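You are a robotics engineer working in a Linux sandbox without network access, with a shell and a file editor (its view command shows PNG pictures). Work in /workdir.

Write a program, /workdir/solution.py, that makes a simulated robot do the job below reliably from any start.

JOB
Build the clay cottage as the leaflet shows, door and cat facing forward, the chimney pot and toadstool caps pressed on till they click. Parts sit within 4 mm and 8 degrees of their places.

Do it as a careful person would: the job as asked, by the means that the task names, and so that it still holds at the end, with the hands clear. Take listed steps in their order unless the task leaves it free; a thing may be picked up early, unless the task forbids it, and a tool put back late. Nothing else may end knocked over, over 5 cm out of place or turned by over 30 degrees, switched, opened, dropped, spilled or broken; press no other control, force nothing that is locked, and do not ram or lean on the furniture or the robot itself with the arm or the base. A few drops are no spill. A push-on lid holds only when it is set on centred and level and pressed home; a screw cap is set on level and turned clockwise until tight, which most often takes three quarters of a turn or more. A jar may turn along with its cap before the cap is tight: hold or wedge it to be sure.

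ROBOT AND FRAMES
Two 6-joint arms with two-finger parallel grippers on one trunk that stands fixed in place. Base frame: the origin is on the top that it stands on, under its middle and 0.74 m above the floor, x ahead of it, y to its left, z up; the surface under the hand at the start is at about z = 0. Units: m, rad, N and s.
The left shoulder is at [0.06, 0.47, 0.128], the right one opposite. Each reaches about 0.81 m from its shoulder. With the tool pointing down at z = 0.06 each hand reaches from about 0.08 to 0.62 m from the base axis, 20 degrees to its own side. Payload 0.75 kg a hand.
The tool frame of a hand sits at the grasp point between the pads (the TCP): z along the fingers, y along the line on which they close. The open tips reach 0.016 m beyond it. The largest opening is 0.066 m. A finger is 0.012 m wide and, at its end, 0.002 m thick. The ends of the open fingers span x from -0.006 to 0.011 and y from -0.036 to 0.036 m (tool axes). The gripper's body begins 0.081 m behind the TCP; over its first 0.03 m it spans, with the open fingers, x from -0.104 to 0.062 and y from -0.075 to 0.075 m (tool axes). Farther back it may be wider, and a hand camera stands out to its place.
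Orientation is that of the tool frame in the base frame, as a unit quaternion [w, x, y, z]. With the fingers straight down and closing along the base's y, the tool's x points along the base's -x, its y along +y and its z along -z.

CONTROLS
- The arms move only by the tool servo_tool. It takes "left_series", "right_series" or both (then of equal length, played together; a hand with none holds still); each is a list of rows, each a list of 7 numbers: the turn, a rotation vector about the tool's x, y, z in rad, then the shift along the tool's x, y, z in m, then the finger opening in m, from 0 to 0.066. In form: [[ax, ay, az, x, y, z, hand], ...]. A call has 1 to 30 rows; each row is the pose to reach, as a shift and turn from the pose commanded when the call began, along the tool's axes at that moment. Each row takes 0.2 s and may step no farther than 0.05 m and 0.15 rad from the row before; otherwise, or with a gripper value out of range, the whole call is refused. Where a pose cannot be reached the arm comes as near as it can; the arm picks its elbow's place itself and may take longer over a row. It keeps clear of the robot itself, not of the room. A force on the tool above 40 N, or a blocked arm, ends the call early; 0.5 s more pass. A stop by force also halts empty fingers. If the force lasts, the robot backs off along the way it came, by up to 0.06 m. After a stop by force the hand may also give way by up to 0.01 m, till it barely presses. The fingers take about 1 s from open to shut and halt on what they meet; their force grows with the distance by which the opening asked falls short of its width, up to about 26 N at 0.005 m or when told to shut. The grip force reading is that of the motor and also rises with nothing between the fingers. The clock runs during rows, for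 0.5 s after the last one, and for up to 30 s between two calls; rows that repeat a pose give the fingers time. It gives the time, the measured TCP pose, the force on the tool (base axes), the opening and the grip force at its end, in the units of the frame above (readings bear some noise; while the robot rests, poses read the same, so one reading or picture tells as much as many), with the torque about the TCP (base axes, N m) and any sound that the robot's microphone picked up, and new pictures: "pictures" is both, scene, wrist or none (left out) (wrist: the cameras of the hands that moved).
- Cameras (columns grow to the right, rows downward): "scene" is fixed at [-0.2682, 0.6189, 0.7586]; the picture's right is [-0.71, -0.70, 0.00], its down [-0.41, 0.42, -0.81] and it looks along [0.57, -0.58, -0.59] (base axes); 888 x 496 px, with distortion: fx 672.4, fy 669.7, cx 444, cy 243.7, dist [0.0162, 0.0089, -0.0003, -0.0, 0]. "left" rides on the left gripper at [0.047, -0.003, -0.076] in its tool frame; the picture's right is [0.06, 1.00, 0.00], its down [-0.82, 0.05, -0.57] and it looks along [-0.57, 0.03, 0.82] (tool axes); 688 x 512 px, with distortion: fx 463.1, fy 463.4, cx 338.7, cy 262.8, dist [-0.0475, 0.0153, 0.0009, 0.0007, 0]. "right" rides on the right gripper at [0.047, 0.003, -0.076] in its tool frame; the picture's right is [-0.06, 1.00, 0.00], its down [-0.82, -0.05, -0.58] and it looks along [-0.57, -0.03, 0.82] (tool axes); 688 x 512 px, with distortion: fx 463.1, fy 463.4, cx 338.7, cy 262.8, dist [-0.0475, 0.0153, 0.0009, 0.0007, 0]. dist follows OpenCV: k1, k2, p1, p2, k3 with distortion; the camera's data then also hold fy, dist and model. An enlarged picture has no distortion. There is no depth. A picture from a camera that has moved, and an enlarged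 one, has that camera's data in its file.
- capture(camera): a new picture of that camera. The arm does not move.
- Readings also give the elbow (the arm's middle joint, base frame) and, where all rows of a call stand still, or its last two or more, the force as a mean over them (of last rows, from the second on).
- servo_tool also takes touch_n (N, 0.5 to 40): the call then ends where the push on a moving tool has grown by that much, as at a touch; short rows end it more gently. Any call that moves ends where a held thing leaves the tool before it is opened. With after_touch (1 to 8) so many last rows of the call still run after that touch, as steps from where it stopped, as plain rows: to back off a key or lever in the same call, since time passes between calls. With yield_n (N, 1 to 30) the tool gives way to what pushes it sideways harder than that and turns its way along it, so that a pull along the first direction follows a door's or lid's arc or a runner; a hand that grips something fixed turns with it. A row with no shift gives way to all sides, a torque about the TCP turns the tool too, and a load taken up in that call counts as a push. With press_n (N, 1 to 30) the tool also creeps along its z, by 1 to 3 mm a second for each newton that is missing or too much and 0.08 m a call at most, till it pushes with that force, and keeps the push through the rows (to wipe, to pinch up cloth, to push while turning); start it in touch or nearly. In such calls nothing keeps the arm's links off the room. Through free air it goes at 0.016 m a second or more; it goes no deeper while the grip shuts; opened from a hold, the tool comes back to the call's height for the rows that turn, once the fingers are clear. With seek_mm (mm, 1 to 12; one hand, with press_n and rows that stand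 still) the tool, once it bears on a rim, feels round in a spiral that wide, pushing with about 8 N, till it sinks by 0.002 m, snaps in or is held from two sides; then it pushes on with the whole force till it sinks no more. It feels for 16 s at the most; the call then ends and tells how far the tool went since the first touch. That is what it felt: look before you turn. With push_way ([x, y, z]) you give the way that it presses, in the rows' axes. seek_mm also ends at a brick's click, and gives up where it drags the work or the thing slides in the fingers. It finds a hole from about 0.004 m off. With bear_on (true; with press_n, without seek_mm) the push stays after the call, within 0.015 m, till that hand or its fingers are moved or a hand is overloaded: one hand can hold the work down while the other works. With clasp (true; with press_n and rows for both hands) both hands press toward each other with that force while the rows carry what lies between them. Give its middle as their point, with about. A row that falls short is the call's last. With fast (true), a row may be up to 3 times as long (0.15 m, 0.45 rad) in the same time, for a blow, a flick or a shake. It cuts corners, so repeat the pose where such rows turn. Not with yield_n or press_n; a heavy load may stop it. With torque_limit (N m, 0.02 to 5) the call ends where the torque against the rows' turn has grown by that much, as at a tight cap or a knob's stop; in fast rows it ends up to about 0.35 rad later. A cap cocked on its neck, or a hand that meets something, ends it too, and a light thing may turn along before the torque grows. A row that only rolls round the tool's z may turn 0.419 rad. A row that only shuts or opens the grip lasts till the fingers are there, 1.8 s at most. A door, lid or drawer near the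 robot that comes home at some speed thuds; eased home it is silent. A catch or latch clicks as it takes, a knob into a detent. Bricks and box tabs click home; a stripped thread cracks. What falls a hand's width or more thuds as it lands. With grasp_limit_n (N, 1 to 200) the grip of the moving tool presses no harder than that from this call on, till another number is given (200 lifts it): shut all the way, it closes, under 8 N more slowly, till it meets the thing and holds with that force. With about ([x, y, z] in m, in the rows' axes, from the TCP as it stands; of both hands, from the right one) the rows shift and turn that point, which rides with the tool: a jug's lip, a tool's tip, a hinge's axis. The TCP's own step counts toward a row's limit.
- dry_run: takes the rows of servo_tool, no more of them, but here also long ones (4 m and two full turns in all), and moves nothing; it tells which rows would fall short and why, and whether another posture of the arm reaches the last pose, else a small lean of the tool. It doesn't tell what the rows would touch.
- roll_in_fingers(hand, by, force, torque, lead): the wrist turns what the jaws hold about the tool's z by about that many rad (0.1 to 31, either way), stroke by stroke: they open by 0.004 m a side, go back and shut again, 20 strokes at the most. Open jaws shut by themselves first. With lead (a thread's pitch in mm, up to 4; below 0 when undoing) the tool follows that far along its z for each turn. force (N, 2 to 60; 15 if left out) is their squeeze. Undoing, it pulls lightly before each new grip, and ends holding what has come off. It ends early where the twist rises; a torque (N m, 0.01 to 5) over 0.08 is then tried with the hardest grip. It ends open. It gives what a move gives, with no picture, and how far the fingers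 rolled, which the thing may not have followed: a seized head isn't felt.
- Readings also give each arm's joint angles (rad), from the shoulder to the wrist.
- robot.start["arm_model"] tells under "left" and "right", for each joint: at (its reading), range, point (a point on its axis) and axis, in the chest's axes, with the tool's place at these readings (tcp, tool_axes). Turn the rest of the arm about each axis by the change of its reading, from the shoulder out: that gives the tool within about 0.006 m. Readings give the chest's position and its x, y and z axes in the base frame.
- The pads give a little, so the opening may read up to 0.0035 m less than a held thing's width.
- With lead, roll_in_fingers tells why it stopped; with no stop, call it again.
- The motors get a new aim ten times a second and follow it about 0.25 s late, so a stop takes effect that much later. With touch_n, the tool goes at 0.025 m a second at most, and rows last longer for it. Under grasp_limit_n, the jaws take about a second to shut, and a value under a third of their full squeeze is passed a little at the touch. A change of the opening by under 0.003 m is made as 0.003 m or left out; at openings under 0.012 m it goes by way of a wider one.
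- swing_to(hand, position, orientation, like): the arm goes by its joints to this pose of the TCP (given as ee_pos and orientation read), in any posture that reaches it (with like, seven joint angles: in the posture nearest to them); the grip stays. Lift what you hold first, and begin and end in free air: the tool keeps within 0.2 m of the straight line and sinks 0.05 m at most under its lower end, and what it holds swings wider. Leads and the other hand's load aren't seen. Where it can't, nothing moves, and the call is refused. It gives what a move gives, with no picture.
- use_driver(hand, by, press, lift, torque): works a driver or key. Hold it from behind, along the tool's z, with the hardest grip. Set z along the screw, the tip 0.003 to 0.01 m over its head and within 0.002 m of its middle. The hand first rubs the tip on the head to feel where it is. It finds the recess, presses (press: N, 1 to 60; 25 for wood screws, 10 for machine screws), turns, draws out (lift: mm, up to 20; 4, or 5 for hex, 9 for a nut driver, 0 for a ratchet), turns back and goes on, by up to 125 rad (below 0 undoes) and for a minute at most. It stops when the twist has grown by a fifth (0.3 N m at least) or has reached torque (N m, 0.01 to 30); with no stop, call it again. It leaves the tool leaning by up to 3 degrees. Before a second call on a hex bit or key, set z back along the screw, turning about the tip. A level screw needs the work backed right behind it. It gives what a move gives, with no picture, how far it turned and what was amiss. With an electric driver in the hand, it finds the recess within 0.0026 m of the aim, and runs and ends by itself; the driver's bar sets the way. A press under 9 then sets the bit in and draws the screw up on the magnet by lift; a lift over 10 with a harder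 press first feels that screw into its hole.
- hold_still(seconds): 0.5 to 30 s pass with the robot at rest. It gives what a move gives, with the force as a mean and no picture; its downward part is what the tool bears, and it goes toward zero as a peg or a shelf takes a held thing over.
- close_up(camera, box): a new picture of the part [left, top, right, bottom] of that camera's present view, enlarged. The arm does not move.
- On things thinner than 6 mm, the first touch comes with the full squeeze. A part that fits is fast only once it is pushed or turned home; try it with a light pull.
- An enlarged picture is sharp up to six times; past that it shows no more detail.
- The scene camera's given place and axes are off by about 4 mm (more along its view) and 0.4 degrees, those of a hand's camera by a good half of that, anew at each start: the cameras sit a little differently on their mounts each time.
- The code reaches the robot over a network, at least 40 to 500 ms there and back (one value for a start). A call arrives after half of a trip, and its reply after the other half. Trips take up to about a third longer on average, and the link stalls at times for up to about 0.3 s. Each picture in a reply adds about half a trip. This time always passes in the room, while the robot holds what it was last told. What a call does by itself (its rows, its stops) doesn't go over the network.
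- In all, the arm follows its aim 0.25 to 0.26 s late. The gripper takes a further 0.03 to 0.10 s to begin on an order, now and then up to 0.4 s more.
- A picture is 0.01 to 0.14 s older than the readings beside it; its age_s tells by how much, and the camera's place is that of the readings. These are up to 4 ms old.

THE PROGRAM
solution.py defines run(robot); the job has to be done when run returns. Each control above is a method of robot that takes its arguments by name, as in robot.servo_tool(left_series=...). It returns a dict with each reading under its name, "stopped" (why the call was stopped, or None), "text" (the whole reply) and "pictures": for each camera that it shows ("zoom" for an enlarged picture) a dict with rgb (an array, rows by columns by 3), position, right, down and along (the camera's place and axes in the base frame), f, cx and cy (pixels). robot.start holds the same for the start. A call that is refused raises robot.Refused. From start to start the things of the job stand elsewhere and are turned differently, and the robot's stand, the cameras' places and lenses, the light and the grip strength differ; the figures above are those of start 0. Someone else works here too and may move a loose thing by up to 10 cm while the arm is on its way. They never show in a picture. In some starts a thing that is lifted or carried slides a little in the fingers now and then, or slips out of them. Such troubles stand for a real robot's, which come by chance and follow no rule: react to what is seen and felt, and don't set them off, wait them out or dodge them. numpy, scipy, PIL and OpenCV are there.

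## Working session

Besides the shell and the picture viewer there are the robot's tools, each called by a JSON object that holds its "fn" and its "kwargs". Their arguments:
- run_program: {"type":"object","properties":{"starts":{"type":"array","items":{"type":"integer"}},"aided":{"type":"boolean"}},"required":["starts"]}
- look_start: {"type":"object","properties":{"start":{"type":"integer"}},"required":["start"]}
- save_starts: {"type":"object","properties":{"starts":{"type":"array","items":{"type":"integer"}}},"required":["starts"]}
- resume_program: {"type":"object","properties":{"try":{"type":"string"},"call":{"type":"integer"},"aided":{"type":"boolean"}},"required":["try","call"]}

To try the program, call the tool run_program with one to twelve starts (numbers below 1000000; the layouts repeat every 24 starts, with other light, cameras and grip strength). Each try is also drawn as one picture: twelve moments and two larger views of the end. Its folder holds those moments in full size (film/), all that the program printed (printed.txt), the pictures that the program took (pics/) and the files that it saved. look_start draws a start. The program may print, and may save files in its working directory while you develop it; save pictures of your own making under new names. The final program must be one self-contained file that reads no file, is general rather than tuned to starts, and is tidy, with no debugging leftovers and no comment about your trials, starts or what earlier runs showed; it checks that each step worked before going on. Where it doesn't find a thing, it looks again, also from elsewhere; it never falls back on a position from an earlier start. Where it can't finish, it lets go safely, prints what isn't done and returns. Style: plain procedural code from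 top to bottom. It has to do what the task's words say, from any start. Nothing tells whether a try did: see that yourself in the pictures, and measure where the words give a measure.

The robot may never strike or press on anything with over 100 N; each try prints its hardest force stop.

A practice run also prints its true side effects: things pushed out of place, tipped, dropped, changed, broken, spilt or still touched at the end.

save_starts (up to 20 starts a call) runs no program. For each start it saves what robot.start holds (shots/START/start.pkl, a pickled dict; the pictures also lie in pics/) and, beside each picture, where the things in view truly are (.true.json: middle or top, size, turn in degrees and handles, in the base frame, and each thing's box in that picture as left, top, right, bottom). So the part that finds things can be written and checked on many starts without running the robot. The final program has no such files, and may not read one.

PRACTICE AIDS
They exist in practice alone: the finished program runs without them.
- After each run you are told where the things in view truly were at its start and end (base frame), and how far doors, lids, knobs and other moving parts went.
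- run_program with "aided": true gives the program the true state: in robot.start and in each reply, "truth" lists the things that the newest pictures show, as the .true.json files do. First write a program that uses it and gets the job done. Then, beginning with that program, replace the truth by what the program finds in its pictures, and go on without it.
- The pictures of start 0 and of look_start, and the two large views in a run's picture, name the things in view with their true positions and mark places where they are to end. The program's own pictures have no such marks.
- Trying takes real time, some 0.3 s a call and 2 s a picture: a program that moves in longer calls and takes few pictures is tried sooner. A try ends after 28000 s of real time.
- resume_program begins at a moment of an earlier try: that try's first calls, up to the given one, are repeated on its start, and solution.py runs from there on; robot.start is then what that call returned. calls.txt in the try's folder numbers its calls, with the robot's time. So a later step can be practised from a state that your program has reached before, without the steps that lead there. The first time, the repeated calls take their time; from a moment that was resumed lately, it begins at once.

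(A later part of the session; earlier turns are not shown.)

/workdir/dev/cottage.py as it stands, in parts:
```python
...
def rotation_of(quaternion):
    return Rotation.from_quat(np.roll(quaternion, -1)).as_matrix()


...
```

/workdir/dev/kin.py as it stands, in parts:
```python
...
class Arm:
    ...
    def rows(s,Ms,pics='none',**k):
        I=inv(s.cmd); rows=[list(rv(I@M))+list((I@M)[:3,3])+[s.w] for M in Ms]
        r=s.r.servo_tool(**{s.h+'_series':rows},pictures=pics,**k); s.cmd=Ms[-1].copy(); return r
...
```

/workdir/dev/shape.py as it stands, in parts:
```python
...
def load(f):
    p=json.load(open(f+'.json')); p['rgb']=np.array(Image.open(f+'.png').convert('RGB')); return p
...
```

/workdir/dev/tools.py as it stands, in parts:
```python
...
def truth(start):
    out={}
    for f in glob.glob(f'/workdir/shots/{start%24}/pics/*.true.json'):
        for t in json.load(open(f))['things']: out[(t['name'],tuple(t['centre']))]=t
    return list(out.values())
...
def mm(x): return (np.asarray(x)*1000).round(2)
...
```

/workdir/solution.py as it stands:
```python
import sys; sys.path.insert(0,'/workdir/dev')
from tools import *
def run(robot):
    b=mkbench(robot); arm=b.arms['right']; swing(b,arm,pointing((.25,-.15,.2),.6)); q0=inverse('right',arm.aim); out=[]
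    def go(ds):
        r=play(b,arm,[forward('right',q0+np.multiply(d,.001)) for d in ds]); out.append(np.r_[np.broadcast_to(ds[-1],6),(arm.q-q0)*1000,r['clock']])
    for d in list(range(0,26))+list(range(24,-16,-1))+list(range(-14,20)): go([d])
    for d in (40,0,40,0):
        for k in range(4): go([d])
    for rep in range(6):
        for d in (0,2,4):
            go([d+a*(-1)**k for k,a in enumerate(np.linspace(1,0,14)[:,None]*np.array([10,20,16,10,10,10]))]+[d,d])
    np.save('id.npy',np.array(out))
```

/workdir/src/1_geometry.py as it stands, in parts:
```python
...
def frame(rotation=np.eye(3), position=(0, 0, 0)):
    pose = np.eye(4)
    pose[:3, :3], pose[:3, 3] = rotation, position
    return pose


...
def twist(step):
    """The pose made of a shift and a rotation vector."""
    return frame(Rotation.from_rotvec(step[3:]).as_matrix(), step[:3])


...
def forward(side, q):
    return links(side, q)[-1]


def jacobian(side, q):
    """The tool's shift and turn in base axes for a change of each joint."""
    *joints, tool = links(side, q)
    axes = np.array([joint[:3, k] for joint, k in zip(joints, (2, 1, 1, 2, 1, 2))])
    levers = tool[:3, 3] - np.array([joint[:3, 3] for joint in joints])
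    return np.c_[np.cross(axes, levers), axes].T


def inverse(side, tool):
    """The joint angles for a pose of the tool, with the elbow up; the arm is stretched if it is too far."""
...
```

```bash
cd /workdir && cat src/6_plans.py src/7_handling.py && cat dev/tools.py && cat src/build.py
```

```text
# ---------------------------------------------------------------- grips and free ways

def grips(height, width, headings, tilts, cost=0.0, at=(0, 0)):
    """Ways to hold a part: the tool's pose in the part's frame, with the fingertips at this height."""
    return [Record(width=width * MM, cost=cost + (tilt / 25) ** 2,
                   tool=shift(at[0] * MM, at[1] * MM, height * MM) @ turn("z", heading * DEG) @ turn("y", np.pi - tilt * DEG) @ shift(*-PINCH))
            for heading in headings for tilt in tilts]


TILTS = (0, -10, 10, -20, 20, -30, 30)
GRIPS = {
    "light": grips(11, 38, [0], TILTS[:5]),
    "log": grips(46, 14, [0], TILTS),
    "wall": grips(59, 6, [0], TILTS),
    "door": grips(59, 6, [0, 180], TILTS),
    "roof": grips(46, 12, [0, 180], TILTS, at=(1, 0)),
    "pot": grips(13, 17, [0], (-80, -70, -60, 60, 70, 80), -8),
    "stem": grips(25, 14, [0], TILTS),
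    "cap": grips(2.5, 31, [0], TILTS[:5]),
    "cat": grips(20, 19, [90, 270], TILTS, at=(0, -0.8)),
    "fence": grips(27, 5.3, [0], TILTS),
}

ROBOT_SKIN = skin([solid(rod(0, 0, 0, 38, 50), "finger"), solid(rod(0, 0, 38, 85, 38), "finger"),
                   solid(np.vstack([ring(0, 0, 60, 27), ring(-110, 0, 480, 27)]), "finger")]
                  + [solid(rod(60, y, low, high, radius), "finger")
                     for y in (-470, 470) for low, high, radius in ((0, 22, 108), (22, 85, 72), (85, 170, 55))], 0.012)


def obstacles(bench, *ignored):
    """Points on all that the hand must stay clear of."""
    return np.vstack([ROBOT_SKIN] + [apply(pose_of(thing), thing.kind.skin) for thing in bench.things
                                     if not any(thing is other for other in ignored)])


def hand_shape(opening, load=None):
    """The solids of the hand, each with the room that it needs beyond that of the fingertips."""
    solids = [(body, np.eye(4), room * MM) for body, room in zip(fingers(opening) + GRIPPER_BODY, (0, 0, 2, 2, 2, 2, 3, 3, 3, 6))]
    return solids + [(body, load.local, 0) for body in (load.kind.solids if load else []) if not body.flat]


def clearance(tool, shape, points):
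    """About how far the hand is from the table and the points, up to 30 mm."""
    least = 0.03
    points = apply(inv(tool), points[np.sum((points - apply(tool, -0.07 * UP)) ** 2, 1) < 0.22 ** 2])
    for body, pose, room in shape:
        least = min(least, apply(tool @ pose, body.points)[:, 2].min() + 0.003 - room)
        near = points[np.sum((points - apply(pose, body.centre)) ** 2, 1) < (body.radius + 0.03) ** 2]
        if len(near):
            least = min(least, (apply(inv(pose), near) @ body.planes[:, :3].T + body.planes[:, 3]).max(1).min() - room)
    return least


def stance_cost(arm, tool, shape, points):
    """How awkward it is to work with the tool at this pose, and to come and go."""
    poses = [tool, tool @ shift(z=-0.02), tool @ shift(z=-0.05), moved(tool, 0.02 * UP), moved(tool, 0.05 * UP)]
    if abs(tool[2, 1]) > 0.12 or tool[2, 2] > 0:
        return np.inf
    angles = [inverse(arm.side, pose) for pose in poses]
    room = min(joint_room(q - arm.offsets) for q in angles)
    if room < 0.06 or np.ptp(angles, axis=0).max() > 1:
        return np.inf
    gap = min(clearance(pose, shape, points) for pose in poses)
    return np.inf if gap < 0.0015 else 0.012 / gap + 0.25 / room + 0.05 * angles[0][5] ** 2


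def variants(sort):
    """The turns about its own axis that leave a part as it was."""
    count = sort.symmetry or 24
    return [turn("z", 2 * np.pi * k / count) for k in range(count)]


def best_stance(arm, sort, pose, tool, shape, points):
    """The cost and the equivalent pose of the part at which a grip is least awkward."""
    return min(((stance_cost(arm, pose @ spin @ tool, shape, points), pose @ spin) for spin in variants(sort)), key=lambda item: item[0])


def plan_carry(bench, arm, part, start, goal):
    """The best grip with which an arm can take a part from one pose to another, or None."""
    points, best = obstacles(bench, part), None
    for grip in sorted(GRIPS[part.name], key=lambda grip: grip.cost):
        if best and grip.cost + 1.5 > best.cost:
            break
        taking, pose = best_stance(arm, part.kind, start, grip.tool, hand_shape(grip.width + 0.012), points)
        if taking < np.inf:
            cost = grip.cost + taking + best_stance(arm, part.kind, goal, grip.tool, hand_shape(grip.width + 0.007), points)[0]
            if cost < (best.cost if best else np.inf):
                best = Record(arm=arm, grip=grip, spin=inv(start) @ pose, cost=cost)
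    return best


def travel(bench, arm, goal):
    """Takes the hand to a pose in free air, over the things that are in the way."""
    shape, points = hand_shape(arm.asked if not arm.load else arm.opening, arm.load), obstacles(bench, arm.load)
    ends = [inverse(arm.side, pose) for pose in (arm.local, goal)]
    margin = min(0.018, *[clearance(pose, shape, points) - 0.002 for pose in (arm.local, goal)])
    ways = [[]]
    for height in (0.10, 0.13, 0.16, 0.19, 0.22, 0.26, 0.30):
        raised = [inverse(arm.side, moved(pose, (height - pose[2, 3]) * UP)) for pose in (arm.local, goal) if pose[2, 3] < height - 0.01]
        ways.append([np.clip(q, JOINT_LOW + 0.06, JOINT_HIGH - 0.06) for q in raised])
    ways += [way[:1] + [np.array([(ends[0][0] + ends[1][0]) / 2, -0.35, 1.75, 0, 1.7, (ends[0][5] + ends[1][5]) / 2])] + way[1:] for way in ways[3:]]
    for way in ways:
        legs = list(zip([ends[0]] + way, way + [ends[1]]))
        steps = [(a + (b - a) * part, min(k + part, len(legs) - k - part)) for k, (a, b) in enumerate(legs)
                 for part in np.linspace(0, 1, int(np.abs(b - a).max() / 0.05) + 3)]
        if all(clearance(forward(arm.side, q), shape, points) > margin for q, _ in steps):
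            try:
                for _, q in legs:
                    swing(bench, arm, forward(arm.side, q))
                return
            except bench.robot.Refused:
                continue
    raise Trouble("there is no free way for the " + arm.side + " hand")


# ---------------------------------------------------------------- taking stock

KIT = {"lawn": 1, "rack": 1, "stand": 1, "roof": 1, "leaflet": 1, "cap": 2, "cat": 1, "pot": 1, "light": 1, "stem": 2}
# Where each camera looks to see its side of the table: x, y, distance, heading and tilt.
SURVEY = {
    "left": [(0.43, 0.22, 0.36, -10, -5), (0.40, 0.02, 0.36, -45, 0), (0.24, 0.08, 0.30, -110, -10),
             (0.10, 0.16, 0.34, -70, -20), (0.24, 0.10, 0.28, -20, 5)],
    "right": [(0.42, -0.46, 0.36, 0, -15), (0.38, -0.31, 0.34, 50, -15), (0.22, -0.42, 0.32, -15, -20), (0.18, -0.31, 0.30, 70, -10),
              (0.05, -0.24, 0.34, 120, -15), (0.23, -0.13, 0.32, 100, 5), (0.22, 0.03, 0.34, 65, 10), (0.28, -0.17, 0.30, 10, -20),
              (0.44, -0.14, 0.36, 45, 0)],
}


def viewpoint(arm, target, distance, heading, tilt):
    """The pose of the tool from which its camera sees a point just above the gap between the fingers."""
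    tool = pointing((0, 0, 0), heading, tilt)
    return moved(tool, target - apply(tool @ arm.mount, np.array([0, -0.14, 1]) * distance))


def park(bench, arm):
    travel(bench, arm, pointing((0.28, SHOULDER[arm.side][1], 0.26)))


def survey(bench):
    views, sightings = [], []
    for side, arm in bench.arms.items():
        calibrate_mount(arm, view_of(arm, bench.robot.start["pictures"][side]))
        for x, y, distance, heading, tilt in SURVEY[side]:
            swing(bench, arm, viewpoint(arm, np.array([x, y, 0]), distance, heading * DEG, tilt * DEG))
            views.append(snap(bench, arm))
        swing(bench, arm, pointing((0.28, SHOULDER[side][1], 0.26)))
    for name, count in KIT.items():
        take_stock(bench, views, name, count, sightings)
    calibrate(bench, sightings)


# ---------------------------------------------------------------- picking and placing

def base_of(thing):
    """The thing on the table that carries this one."""
    return thing if thing.holder is None else base_of(thing.holder)


def settle(bench, arm, goal, tolerance, point=PINCH):
    """Glides to a pose until a point of the tool is that near its place."""
    for _ in range(4):
        glide(bench, arm, goal)
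        if norm(apply(arm.local, point) - apply(goal, point)) < tolerance:
            break


def pick(bench, part, plan):
    arm, grip = plan.arm, plan.grip
    if arm.asked < WIDE_OPEN:
        set_fingers(bench, arm, WIDE_OPEN)
    tool = pose_of(part) @ plan.spin @ grip.tool
    shape, points = hand_shape(WIDE_OPEN), obstacles(bench)
    back = next(back for back in np.arange(0.04, 0.2, 0.01) if clearance(tool @ shift(z=-back), shape, points) > 0.015)
    travel(bench, arm, tool @ shift(z=-back))
    view = snap(bench, arm)
    fit = observe(bench, view, base_of(part))
    tool = pose_of(part) @ plan.spin @ grip.tool
    set_fingers(bench, arm, grip.width + 0.012)
    glide(bench, arm, tool @ shift(z=-0.015))
    settle(bench, arm, tool, 0.001)
    set_fingers(bench, arm, 0)
    local = inv(arm.local) @ pose_of(part) @ plan.spin
    centred = inv(grip.tool)
    local = moved(centred, (apply(local, apply(grip.tool, PINCH)) - PINCH) * [1, 0, 1])
    part.holder, part.local, part.seat, arm.load = arm, local, None, part
    glide(bench, arm, moved(arm.local, 0.02 * UP), 0.006, free=False)
    glide(bench, arm, moved(arm.local, 0.025 * UP))


import sys,pickle,glob,json,time; sys.path.insert(0,'/workdir/dev')
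import cottage as C
from cottage import *
np.set_printoptions(linewidth=220,precision=2,suppress=True)
def draw(view,items,scale=1,box=None,others=()):
    im=np.clip(view.rgb,0,255).astype(np.uint8)[:,:,::-1].copy(); x0,y0=(box or (0,0))[:2]
    if box: im=im[box[1]:box[3],box[0]:box[2]]
    im=cv2.resize(im,None,fx=scale,fy=scale,interpolation=cv2.INTER_CUBIC if scale>1 else cv2.INTER_AREA)
    for i,(X,m) in enumerate(items):
        o=outline(view,X,m,[it for j,it in enumerate(items) if j!=i]+list(others),spacing=5/scale)
        for u,s in zip((project(view,apply(X,o.points))-[x0,y0]+.5)*scale-.5,o.inner): cv2.circle(im,tuple(np.int32(u.clip(-1e4,1e4)*16)),10,(255,255,0) if s else (255,0,255),-1,cv2.LINE_AA,4)
    return im
def overlay(bench,view,scale=1,box=None): return draw(view,[(inv(view.pose)@pose_of(t),shape_of(bench,t)) for t in bench.things],scale,box)
def sheet(ims,cols,path='/workdir/v/a.png'):
    H,W=max(i.shape[0] for i in ims),max(i.shape[1] for i in ims); ims=[np.pad(i,((0,H-i.shape[0]),(0,W-i.shape[1]),(0,0))) for i in ims]
    while len(ims)%cols: ims.append(ims[0]*0)
    cv2.imwrite(path,np.vstack([np.hstack(ims[i:i+cols]) for i in range(0,len(ims),cols)]))
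def heading(p): return np.degrees(np.arctan2(p[1,0],p[0,0]) if abs(p[2,2])>.7 else np.arctan2(p[1,2],p[0,2]))
def truth(start):
    out={}
    for f in glob.glob(f'/workdir/shots/{start%24}/pics/*.true.json'):
        for t in json.load(open(f))['things']: out[(t['name'],tuple(t['centre']))]=t
    return list(out.values())
class Log:
    """robot proxy: records calls"""
    def __init__(s,r): s.r=r; s.start=r.start; s.Refused=r.Refused; s.calls=[]; s.last=r.start
    def __getattr__(s,n):
        f=getattr(s.r,n)
        def g(**k):
            r=f(**k); s.calls.append((n,k,{a:b for a,b in r.items() if a!='pictures'}))
            if 'clock' in r: s.last=r
            if r.get('stopped'): print('   STOPPED',n,r['stopped'])
            return r
        return g
def mkbench(robot):
    b=Record(robot=Log(robot),arms={s:new_arm(s,robot.start) for s in('left','right')},things=[]); note(b,robot.start); return b
def save(bench,path):
    pickle.dump((bench.arms,bench.things,len(bench.robot.calls)),open(path,'wb'))
def mm(x): return (np.asarray(x)*1000).round(2)
def named(b,n): return [t for t in b.things if t.name==n]
import glob,os
d=os.path.dirname(os.path.abspath(__file__))
open(d+'/../dev/cottage.py','w').write(''.join(open(f).read() for f in sorted(glob.glob(d+'/[0-9]_*.py'))).rstrip()+'\n')
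```

```bash
cd /workdir && cat runs/013_start0/solution.py; ls runs; ls runs/013_start0 start0/pics; ls shots/0/pics; python3 -c "
import json
for t in json.load(open('shots/0/pics/000_scene.true.json'))['things']: print(t)" | cut -c1-330
```

```text
import sys; sys.path.insert(0,'/workdir/dev')
from tools import *
def run(robot):
    b=mkbench(robot); survey(b); arm=b.arms['right']; lawn=named(b,'lawn')[0]; ims=[]; V=[]
    def look(tag):
        v=snap(b,arm); f=observe(b,v,lawn); g=observe_load(b,v); V.append((tag,v))
        e=inv(lawn.local@seat.seat)@pose_of(part)
        print(tag,'lawn',f and round(f.score,2),'part',g and round(g.score,2),'foot',mm(e[:3,3]),'tilt',np.degrees(e[:2,2]).round(1),'inhand',mm(untwist(inv(L0)@part.local)))
        if len(ims)<12: ims.append(overlay(b,v,1,(0,0,688,300)))
    try:
      for name,si,rim in (('log',1,.011),('door',5,.011),('light',0,.011)):
        part=named(b,name)[0]; seat=lawn.kind.sockets[si]
        plan=plan_carry(b,arm,part,pose_of(part),lawn.local@seat.seat); print(name,plan and plan.cost)
        if not plan: continue
        pick(b,part,plan); print('opening',arm.opening,b.robot.last['right_gripper_force']); L0=part.local.copy()
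        c,goal=best_stance(arm,part.kind,lawn.local@seat.seat,inv(part.local),hand_shape(arm.opening+.007),obstacles(b,part)); spin=inv(lawn.local@seat.seat)@goal
        at=lambda z,x=0,y=0: lawn.local@seat.seat@spin@shift(x,y,z)@inv(part.local)
        travel(b,arm,at(.04)); look('high')
        settle(b,arm,at(rim+.005),.0005,part.local[:3,3]); look('low')
        for off in ((0,0),(0,.001),(.001,0),(0,-.0017),(-.0017,0),(0,0)):
            settle(b,arm,at(rim+.004,*off),.0004,part.local[:3,3]); e0=(inv(lawn.local@seat.seat@spin)@pose_of(part))[:3,3]
            r=glide(b,arm,at(rim-.006,*off),.002,free=False); e=(inv(lawn.local@seat.seat@spin)@pose_of(part))[:3,3]
            print(' try',mm(off),'from',mm(e0),'to',mm(e),r['right_wrist_force'])
            glide(b,arm,moved(arm.local,(rim+.005-e[2])*UP),.003,free=False); look(' after')
        settle(b,arm,at(rim+.004),.0004,part.local[:3,3]); glide(b,arm,at(.002),.002,free=False); look('in')
        set_fingers(b,arm,arm.opening+.008); part.holder,part.local,part.seat,arm.load=lawn,seat.seat,seat,None
        glide(b,arm,moved(arm.local,.05*UP))
    finally:
        if ims: sheet(ims,3,'sheet.png')
        pickle.dump(b.robot.calls,open('calls.pkl','wb')); pickle.dump(V,open('V.pkl','wb'))
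002_start1
004_start0
005_start0
006_start0
007_start0
008_start0
009_start10
009_start2
009_start7
010_start0
010_start1
010_start2
011_start0
012_start0
012_start11
012_start16
012_start3
012_start5
012_start7
013_start0
014_start0
runs/013_start0:
V.pkl
calls.pkl
calls.txt
film
film.png
pics
printed.txt
sheet.png
solution.py

start0/pics:
000_left.json
000_left.png
000_right.json
000_right.png
000_scene.json
000_scene.png
000_left.json
000_left.png
000_left.true.json
000_right.json
000_right.png
000_right.true.json
000_scene.json
000_scene.png
000_scene.true.json
{'name': 'cottage lawn', 'centre': [0.162, -0.131, 0.008], 'size': [0.196, 0.152, 0.016], 'yaw': 13.0, 'tilt': 0, 'foot_top_z': [0.0, 0.016], 'box': [506, 266, 648, 363]}
{'name': 'battery tea light', 'centre': [0.14, 0.02, 0.018], 'size': [0.038, 0.038, 0.036], 'yaw': 72.0, 'tilt': 0, 'foot_top_z': [0.0, 0.036], 'box': [515, 353, 541, 380]}
{'name': 'blue door wall', 'centre': [0.215, 0.004, 0.039], 'size': [0.052, 0.008, 0.068], 'yaw': 0.0, 'tilt': 0, 'foot_top_z': [0.005, 0.073], 'box': [485, 300, 513, 344]}
{'name': 'window wall', 'centre': [0.215, 0.039, 0.039], 'size': [0.052, 0.006, 0.068], 'yaw': 0.0, 'tilt': 0, 'foot_top_z': [0.005, 0.073], 'box': [470, 310, 498, 356]}
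{'name': 'window wall', 'centre': [0.215, 0.073, 0.039], 'size': [0.052, 0.006, 0.068], 'yaw': 0.0, 'tilt': 0, 'foot_top_z': [0.005, 0.073], 'box': [455, 321, 483, 367]}
{'name': 'window wall', 'centre': [0.215, 0.107, 0.039], 'size': [0.052, 0.006, 0.068], 'yaw': 0.0, 'tilt': 0, 'foot_top_z': [0.005, 0.073], 'box': [439, 332, 467, 379]}
{'name': 'corner log', 'centre': [0.196, -0.346, 0.039], 'size': [0.014, 0.014, 0.068], 'yaw': -90.0, 'tilt': 0, 'foot_top_z': [0.005, 0.073], 'box': [625, 219, 637, 249]}
{'name': 'corner log', 'centre': [0.196, -0.39, 0.039], 'size': [0.014, 0.014, 0.068], 'yaw': -90.0, 'tilt': 0, 'foot_top_z': [0.005, 0.073], 'box': [637, 209, 650, 239]}
{'name': 'corner log', 'centre': [0.244, -0.346, 0.039], 'size': [0.014, 0.014, 0.068], 'yaw': -90.0, 'tilt': 0, 'foot_top_z': [0.005, 0.073], 'box': [602, 209, 615, 238]}
{'name': 'corner log', 'centre': [0.244, -0.39, 0.039], 'size': [0.014, 0.014, 0.068], 'yaw': -90.0, 'tilt': 0, 'foot_top_z': [0.005, 0.073], 'box': [616, 200, 628, 229]}
{'name': 'cottage roof', 'centre': [0.383, 0.071, 0.028], 'size': [0.104, 0.104, 0.056], 'yaw': -69.0, 'tilt': 0, 'foot_top_z': [0.0, 0.056], 'box': [353, 270, 436, 337]}
{'name': 'toadstool stem', 'centre': [0.392, -0.391, 0.023], 'size': [0.014, 0.014, 0.046], 'yaw': 164.0, 'tilt': 0, 'foot_top_z': [0.0, 0.046], 'box': [554, 185, 562, 205]}
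{'name': 'toadstool stem', 'centre': [0.221, -0.26, 0.023], 'size': [0.014, 0.014, 0.046], 'yaw': 39.0, 'tilt': 0, 'foot_top_z': [0.0, 0.046], 'box': [585, 246, 596, 270]}
{'name': 'picket fence', 'centre': [0.215, 0.175, 0.024], 'size': [0.044, 0.006, 0.038], 'yaw': 0.0, 'tilt': 0, 'foot_top_z': [0.005, 0.043], 'box': [408, 372, 432, 404]}
{'name': 'picket fence', 'centre': [0.215, 0.141, 0.024], 'size': [0.044, 0.006, 0.038], 'yaw': 0.0, 'tilt': 0, 'foot_top_z': [0.005, 0.043], 'box': [425, 360, 448, 391]}
{'name': 'cat figure', 'centre': [0.329, -0.238, 0.026], 'size': [0.022, 0.021, 0.052], 'yaw': 105.0, 'tilt': 0, 'foot_top_z': [0.0, 0.052], 'box': [530, 223, 543, 252]}
```

View /workdir/start0/pics/000_scene.png

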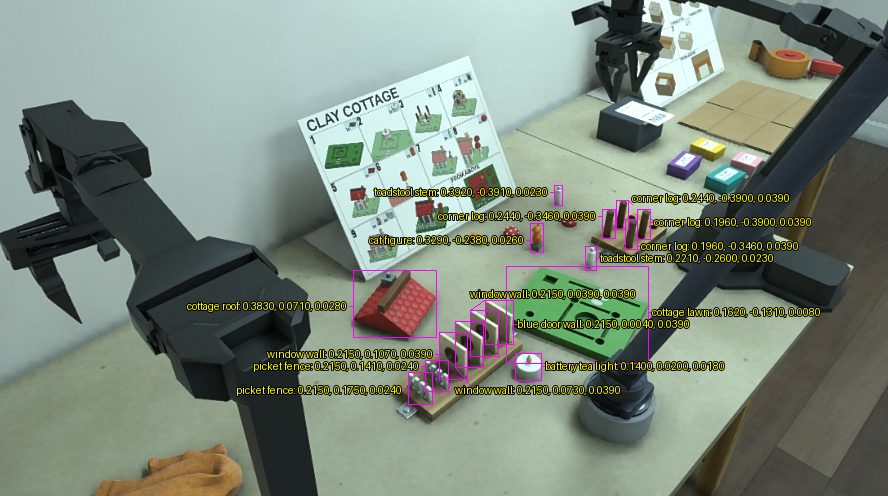

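```bash
cd /workdir && ls shots | wc -l; cat > /tmp/lay.py <<'E'
import sys; sys.path.insert(0,'/workdir/dev')
from tools import *
for s in range(24):
    T=truth(s); o=[]
    for n,k in (('cottage lawn','L'),('battery tea light','T'),('blue door wall','D'),('cottage roof','R'),('chimney pot','P'),('cat figure','C'),('toadstool stem','s'),('toadstool cap','c')):
        for t in T:
            if t['name']==n: o.append('%s(%d,%d%s)'%(k,t['centre'][0]*1000,t['centre'][1]*1000,',%d°'%t['yaw'] if k in 'LRPC' else ''))
    print(s,' '.join(o))
print({t['name'] for s in range(24) for t in truth(s)})
E
python3 /tmp/lay.py; cat runs/014_start0/solution.py | head -30; ls v | head -80
```

```text
24
0 L(162,-131,13°) T(140,20) D(215,4) R(383,71,-69°) C(329,-238,105°) s(392,-391) s(221,-260)
1 L(335,-113,-101°) T(99,131) D(215,54) R(350,252,146°) C(21,-147,128°) s(329,-249) s(255,-444)
2 L(267,-117,-86°) T(349,201) D(215,54) R(355,62,-78°) C(331,-320,-19°) s(-10,-246) s(406,-224)
3 L(295,-110,-7°) T(423,264) D(265,54) R(380,72,-100°) P(180,30,137°) C(61,-252,-126°) s(447,-392) s(355,-256)
4 L(310,-127,-74°) T(32,167) D(215,54) R(472,220,151°) C(164,-187,-27°) s(354,-412) s(381,-276)
5 L(178,-155,180°) T(61,70) D(215,54) R(357,111,50°) C(295,-308,174°) s(305,-242) s(143,-269)
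6 L(345,-124,-82°) T(113,-49) D(215,54) R(371,178,-114°) C(283,-466,45°) s(337,-290) s(393,-428)
7 L(286,-109,-89°) T(493,159) D(265,54) R(387,89,-83°) P(401,-215,-127°) C(440,-97,-175°) s(325,-444) s(429,-263) c(401,-443)
8 L(360,-224,-105°) T(333,141) D(215,-46) R(348,21,-58°) C(130,-236,128°) s(302,-367) s(187,-269)
9 L(237,-121,-93°) T(402,-168) D(215,54) R(375,126,174°) C(405,-353,-109°) s(86,-138) s(334,-301)
10 L(317,-99,90°) T(108,156) D(215,54) R(366,199,112°) C(381,-249,-89°) s(131,-154) s(319,-293)
11 L(305,-116,104°) T(54,264) D(215,54) R(399,154,178°) P(89,-303,45°) C(404,-499,160°) s(327,-357) s(158,-200)
12 L(177,-144,-97°) T(111,229) D(215,4) R(391,114,3°) C(426,-173,-14°) s(336,-442) s(276,-494)
13 L(365,-159,43°) T(385,146) D(265,4) R(525,260,-135°) C(294,-517,-112°) s(348,-406) s(417,-337)
14 L(298,-113,-2°) T(56,260) D(215,54) R(325,115,-100°) C(339,-417,52°) s(321,-317) s(276,-233)
15 L(223,-88,13°) T(321,84) D(215,54) R(441,220,144°) C(338,-240,-100°) s(314,-448) s(273,-220)
16 L(261,-157,145°) T(428,130) D(265,4) R(379,243,61°) C(437,-170,-85°) s(218,-480) s(441,-84)
17 L(178,-155,71°) T(394,147) D(265,4) R(429,-195,-84°) C(383,-441,-75°) s(521,-451) s(297,-316)
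18 L(242,-224,7°) T(290,-88) D(265,4) R(408,13,-86°) C(444,-509,-80°) s(440,-302) s(193,-466)
19 L(241,-121,-86°) T(395,2) D(215,54) R(479,240,43°) C(423,-172,122°) s(128,-184) s(131,-361)
20 L(266,-171,-89°) T(102,-162) D(215,4) R(333,87,168°) C(324,-488,137°) s(385,-248) s(134,-46)
21 L(188,-143,104°) D(265,4) R(538,144,179°) P(385,-318,-116°) C(167,-393,67°) s(368,-366) s(419,-471) c(373,-171)
22 L(147,-130,-92°) T(96,41) D(215,54) R(341,278,104°) C(404,-274,65°) s(355,-255) s(398,-404)
23 L(311,-96,-63°) T(398,242) D(215,54) R(363,106,11°) C(436,-451,-179°) s(41,-307) s(167,-203)
{'chimney pot', 'cat figure', 'toadstool stem', 'toadstool cap', 'cottage lawn', 'blue door wall', 'cottage roof', 'battery tea light', 'window wall', 'picket fence', 'corner log'}
import sys; sys.path.insert(0,'/workdir/dev')
from tools import *
def run(robot):
    b=mkbench(robot); arm=b.arms['right']; swing(b,arm,pointing((.25,-.15,.2),.6)); q0=inverse('right',arm.aim); out=[]
    def go(ds):
        r=play(b,arm,[forward('right',q0+np.multiply(d,.001)) for d in ds]); out.append(np.r_[np.broadcast_to(ds[-1],6),(arm.q-q0)*1000,r['clock']])
    for d in list(range(0,26))+list(range(24,-16,-1))+list(range(-14,20)): go([d])
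    for d in (40,0,40,0):
        for k in range(4): go([d])
    for rep in range(6):
        for d in (0,2,4):
            go([d+a*(-1)**k for k,a in enumerate(np.linspace(1,0,14)[:,None]*np.array([10,20,16,10,10,10]))]+[d,d])
    np.save('id.npy',np.array(out))
a.png
b.png
m0.png
m1.png
m2.png
m3.png
```

```bash
cd /workdir
python3 - <<'E'
import pickle,numpy as np,sys
sys.path.insert(0,'/workdir/dev')
from tools import *
c=pickle.load(open('runs/013_start0/calls.pkl','rb'))
print(len(c)); n,k,r=c[60]; print(n,r.keys()); print(r['text'])
print({t['yaw'] for s in range(24) for t in truth(s) if t['name']=='blue door wall'})
for s in (7,21):
    for t in truth(s):
        if t['name'] in('chimney pot','toadstool cap'): print(t)
print(json.load(open('shots/0/pics/000_scene.true.json')).keys())
E
tail -5 runs/013_start0/calls.txt
```

```text
161
servo_tool dict_keys(['stopped', 'text', 'clock', 'left_ee_pos', 'left_orientation', 'left_wrist_force', 'left_moment', 'left_grip_width', 'left_gripper_force', 'left_joint angles', 'left_elbow', 'right_ee_pos', 'right_orientation', 'right_wrist_force', 'right_moment', 'right_grip_width', 'right_gripper_force', 'right_joint angles', 'right_elbow', "right joints allow a turn about the tool's z of", 'chest position', 'chest axes'])
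clock: 112.2
left_ee_pos: [0.2787, 0.4701, 0.2619]
left_orientation: [0.003, 0.001, 1.0, 0.0]
left_wrist_force: [-0.1, -0.5, 0.1]
left_moment: [0.01, -0.02, 0.01]
left_grip_width: 0.0659
left_gripper_force: 0.0
left_joint angles: [0.0, -0.461, 0.0, 1.904, 0.0, 1.693, -0.003]
left_elbow: [-0.02, 0.47, 0.4229]
right_ee_pos: [0.1033, -0.1486, 0.075]
right_orientation: [-0.039, 0.709, -0.704, -0.016]
right_wrist_force: [-0.2, 1.8, 16.1]
right_moment: [-0.35, 0.0, 0.0]
right_grip_width: 0.0126
right_gripper_force: 26.2
right_joint angles: [1.45, -0.026, 0.0, 2.142, -0.028, 0.946, -0.113]
right_elbow: [0.0659, -0.4191, 0.43]
right joints allow a turn about the tool's z of: [3.142, -2.967]
chest position: [-0.0001, 0.0, 0.128]
chest axes: [[1.0, 0.0, 0.0001], [0.0, 1.0, -0.0001], [-0.0001, 0.0001, 1.0]]
{0.0}
{'name': 'chimney pot', 'centre': [0.401, -0.215, 0.009], 'size': [0.019, 0.019, 0.025], 'yaw': -127.0, 'tilt': 89, 'foot_top_z': [0.0, 0.019]}
{'name': 'toadstool cap', 'centre': [0.401, -0.443, 0.009], 'size': [0.032, 0.032, 0.018], 'yaw': 150.0, 'tilt': 0, 'foot_top_z': [0.0, 0.018]}
{'name': 'chimney pot', 'centre': [0.385, -0.318, 0.009], 'size': [0.019, 0.019, 0.025], 'yaw': -116.0, 'tilt': 89, 'foot_top_z': [0.0, 0.019]}
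{'name': 'toadstool cap', 'centre': [0.373, -0.171, 0.009], 'size': [0.032, 0.032, 0.018], 'yaw': 12.0, 'tilt': 0, 'foot_top_z': [0.0, 0.018]}
dict_keys(['time_s', 'things'])
157 241.8 s servo_tool
158 244.1 s servo_tool
159 245.1 s servo_tool
160 246.7 s servo_tool
161 248.2 s servo_tool
```

```bash
cd /workdir && cat > /tmp/t4.py <<'E'
import pickle,numpy as np,sys
sys.path.insert(0,'/workdir/dev')
from tools import *
c=pickle.load(open(sys.argv[1],'rb')); aim=None; rows=[]
for n,k,r in c:
    if n=='swing_to' and k['hand']=='right': aim=frame(rotation_of(k['orientation']),k['position'])
    elif n=='servo_tool' and 'right_series' in k: aim=aim@twist(np.roll(k['right_series'][-1][:6],3))
    else: continue
    q=np.delete(r['right_joint angles'],2); J=jacobian('right',q); lever=J[:3]
    q=q+lever.T@np.linalg.solve(lever@lever.T+.03*np.eye(3),np.array(r['right_ee_pos'])-forward('right',q)[:3,3])
    tau=J.T@np.r_[r['right_wrist_force'],r['right_moment']]
    rows.append(np.r_[q-inverse('right',aim),tau,np.cos(q[1]),q[1],q[2]])
R=np.array(rows)[25:]
for j in range(6):
    A=np.c_[R[:,6+j],np.ones(len(R))]
    A2=np.c_[R[:,j],np.ones(len(R))]
    s=np.linalg.lstsq(A2,R[:,6+j],rcond=None)[0]
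    print(j,'K',s[0].round(1),'zero at mrad',(-s[1]/s[0]*1e3).round(1),'corr',np.corrcoef(R[:,j],R[:,6+j])[0,1].round(2),'range',mm([R[:,j].min(),R[:,j].max()]),R[:,6+j].min().round(2),R[:,6+j].max().round(2))
E
python3 /tmp/t4.py runs/013_start0/calls.pkl
```

```text
0 K 12.8 zero at mrad 0.0 corr 0.22 range [-9.49  9.22] -0.59 0.65
1 K 80.0 zero at mrad 12.0 corr 0.67 range [-8.94 36.63] -4.97 1.68
2 K 151.8 zero at mrad 8.1 corr 0.85 range [-10.48  20.74] -4.66 2.27
3 K 0.3 zero at mrad 22.6 corr 0.01 range [-12.26  11.22] -0.35 0.23
4 K -13.3 zero at mrad -9.2 corr -0.1 range [-10.15  11.68] -1.33 1.45
5 K 0.5 zero at mrad 6.7 corr 0.08 range [-10.75  18.65] -0.08 0.06
```

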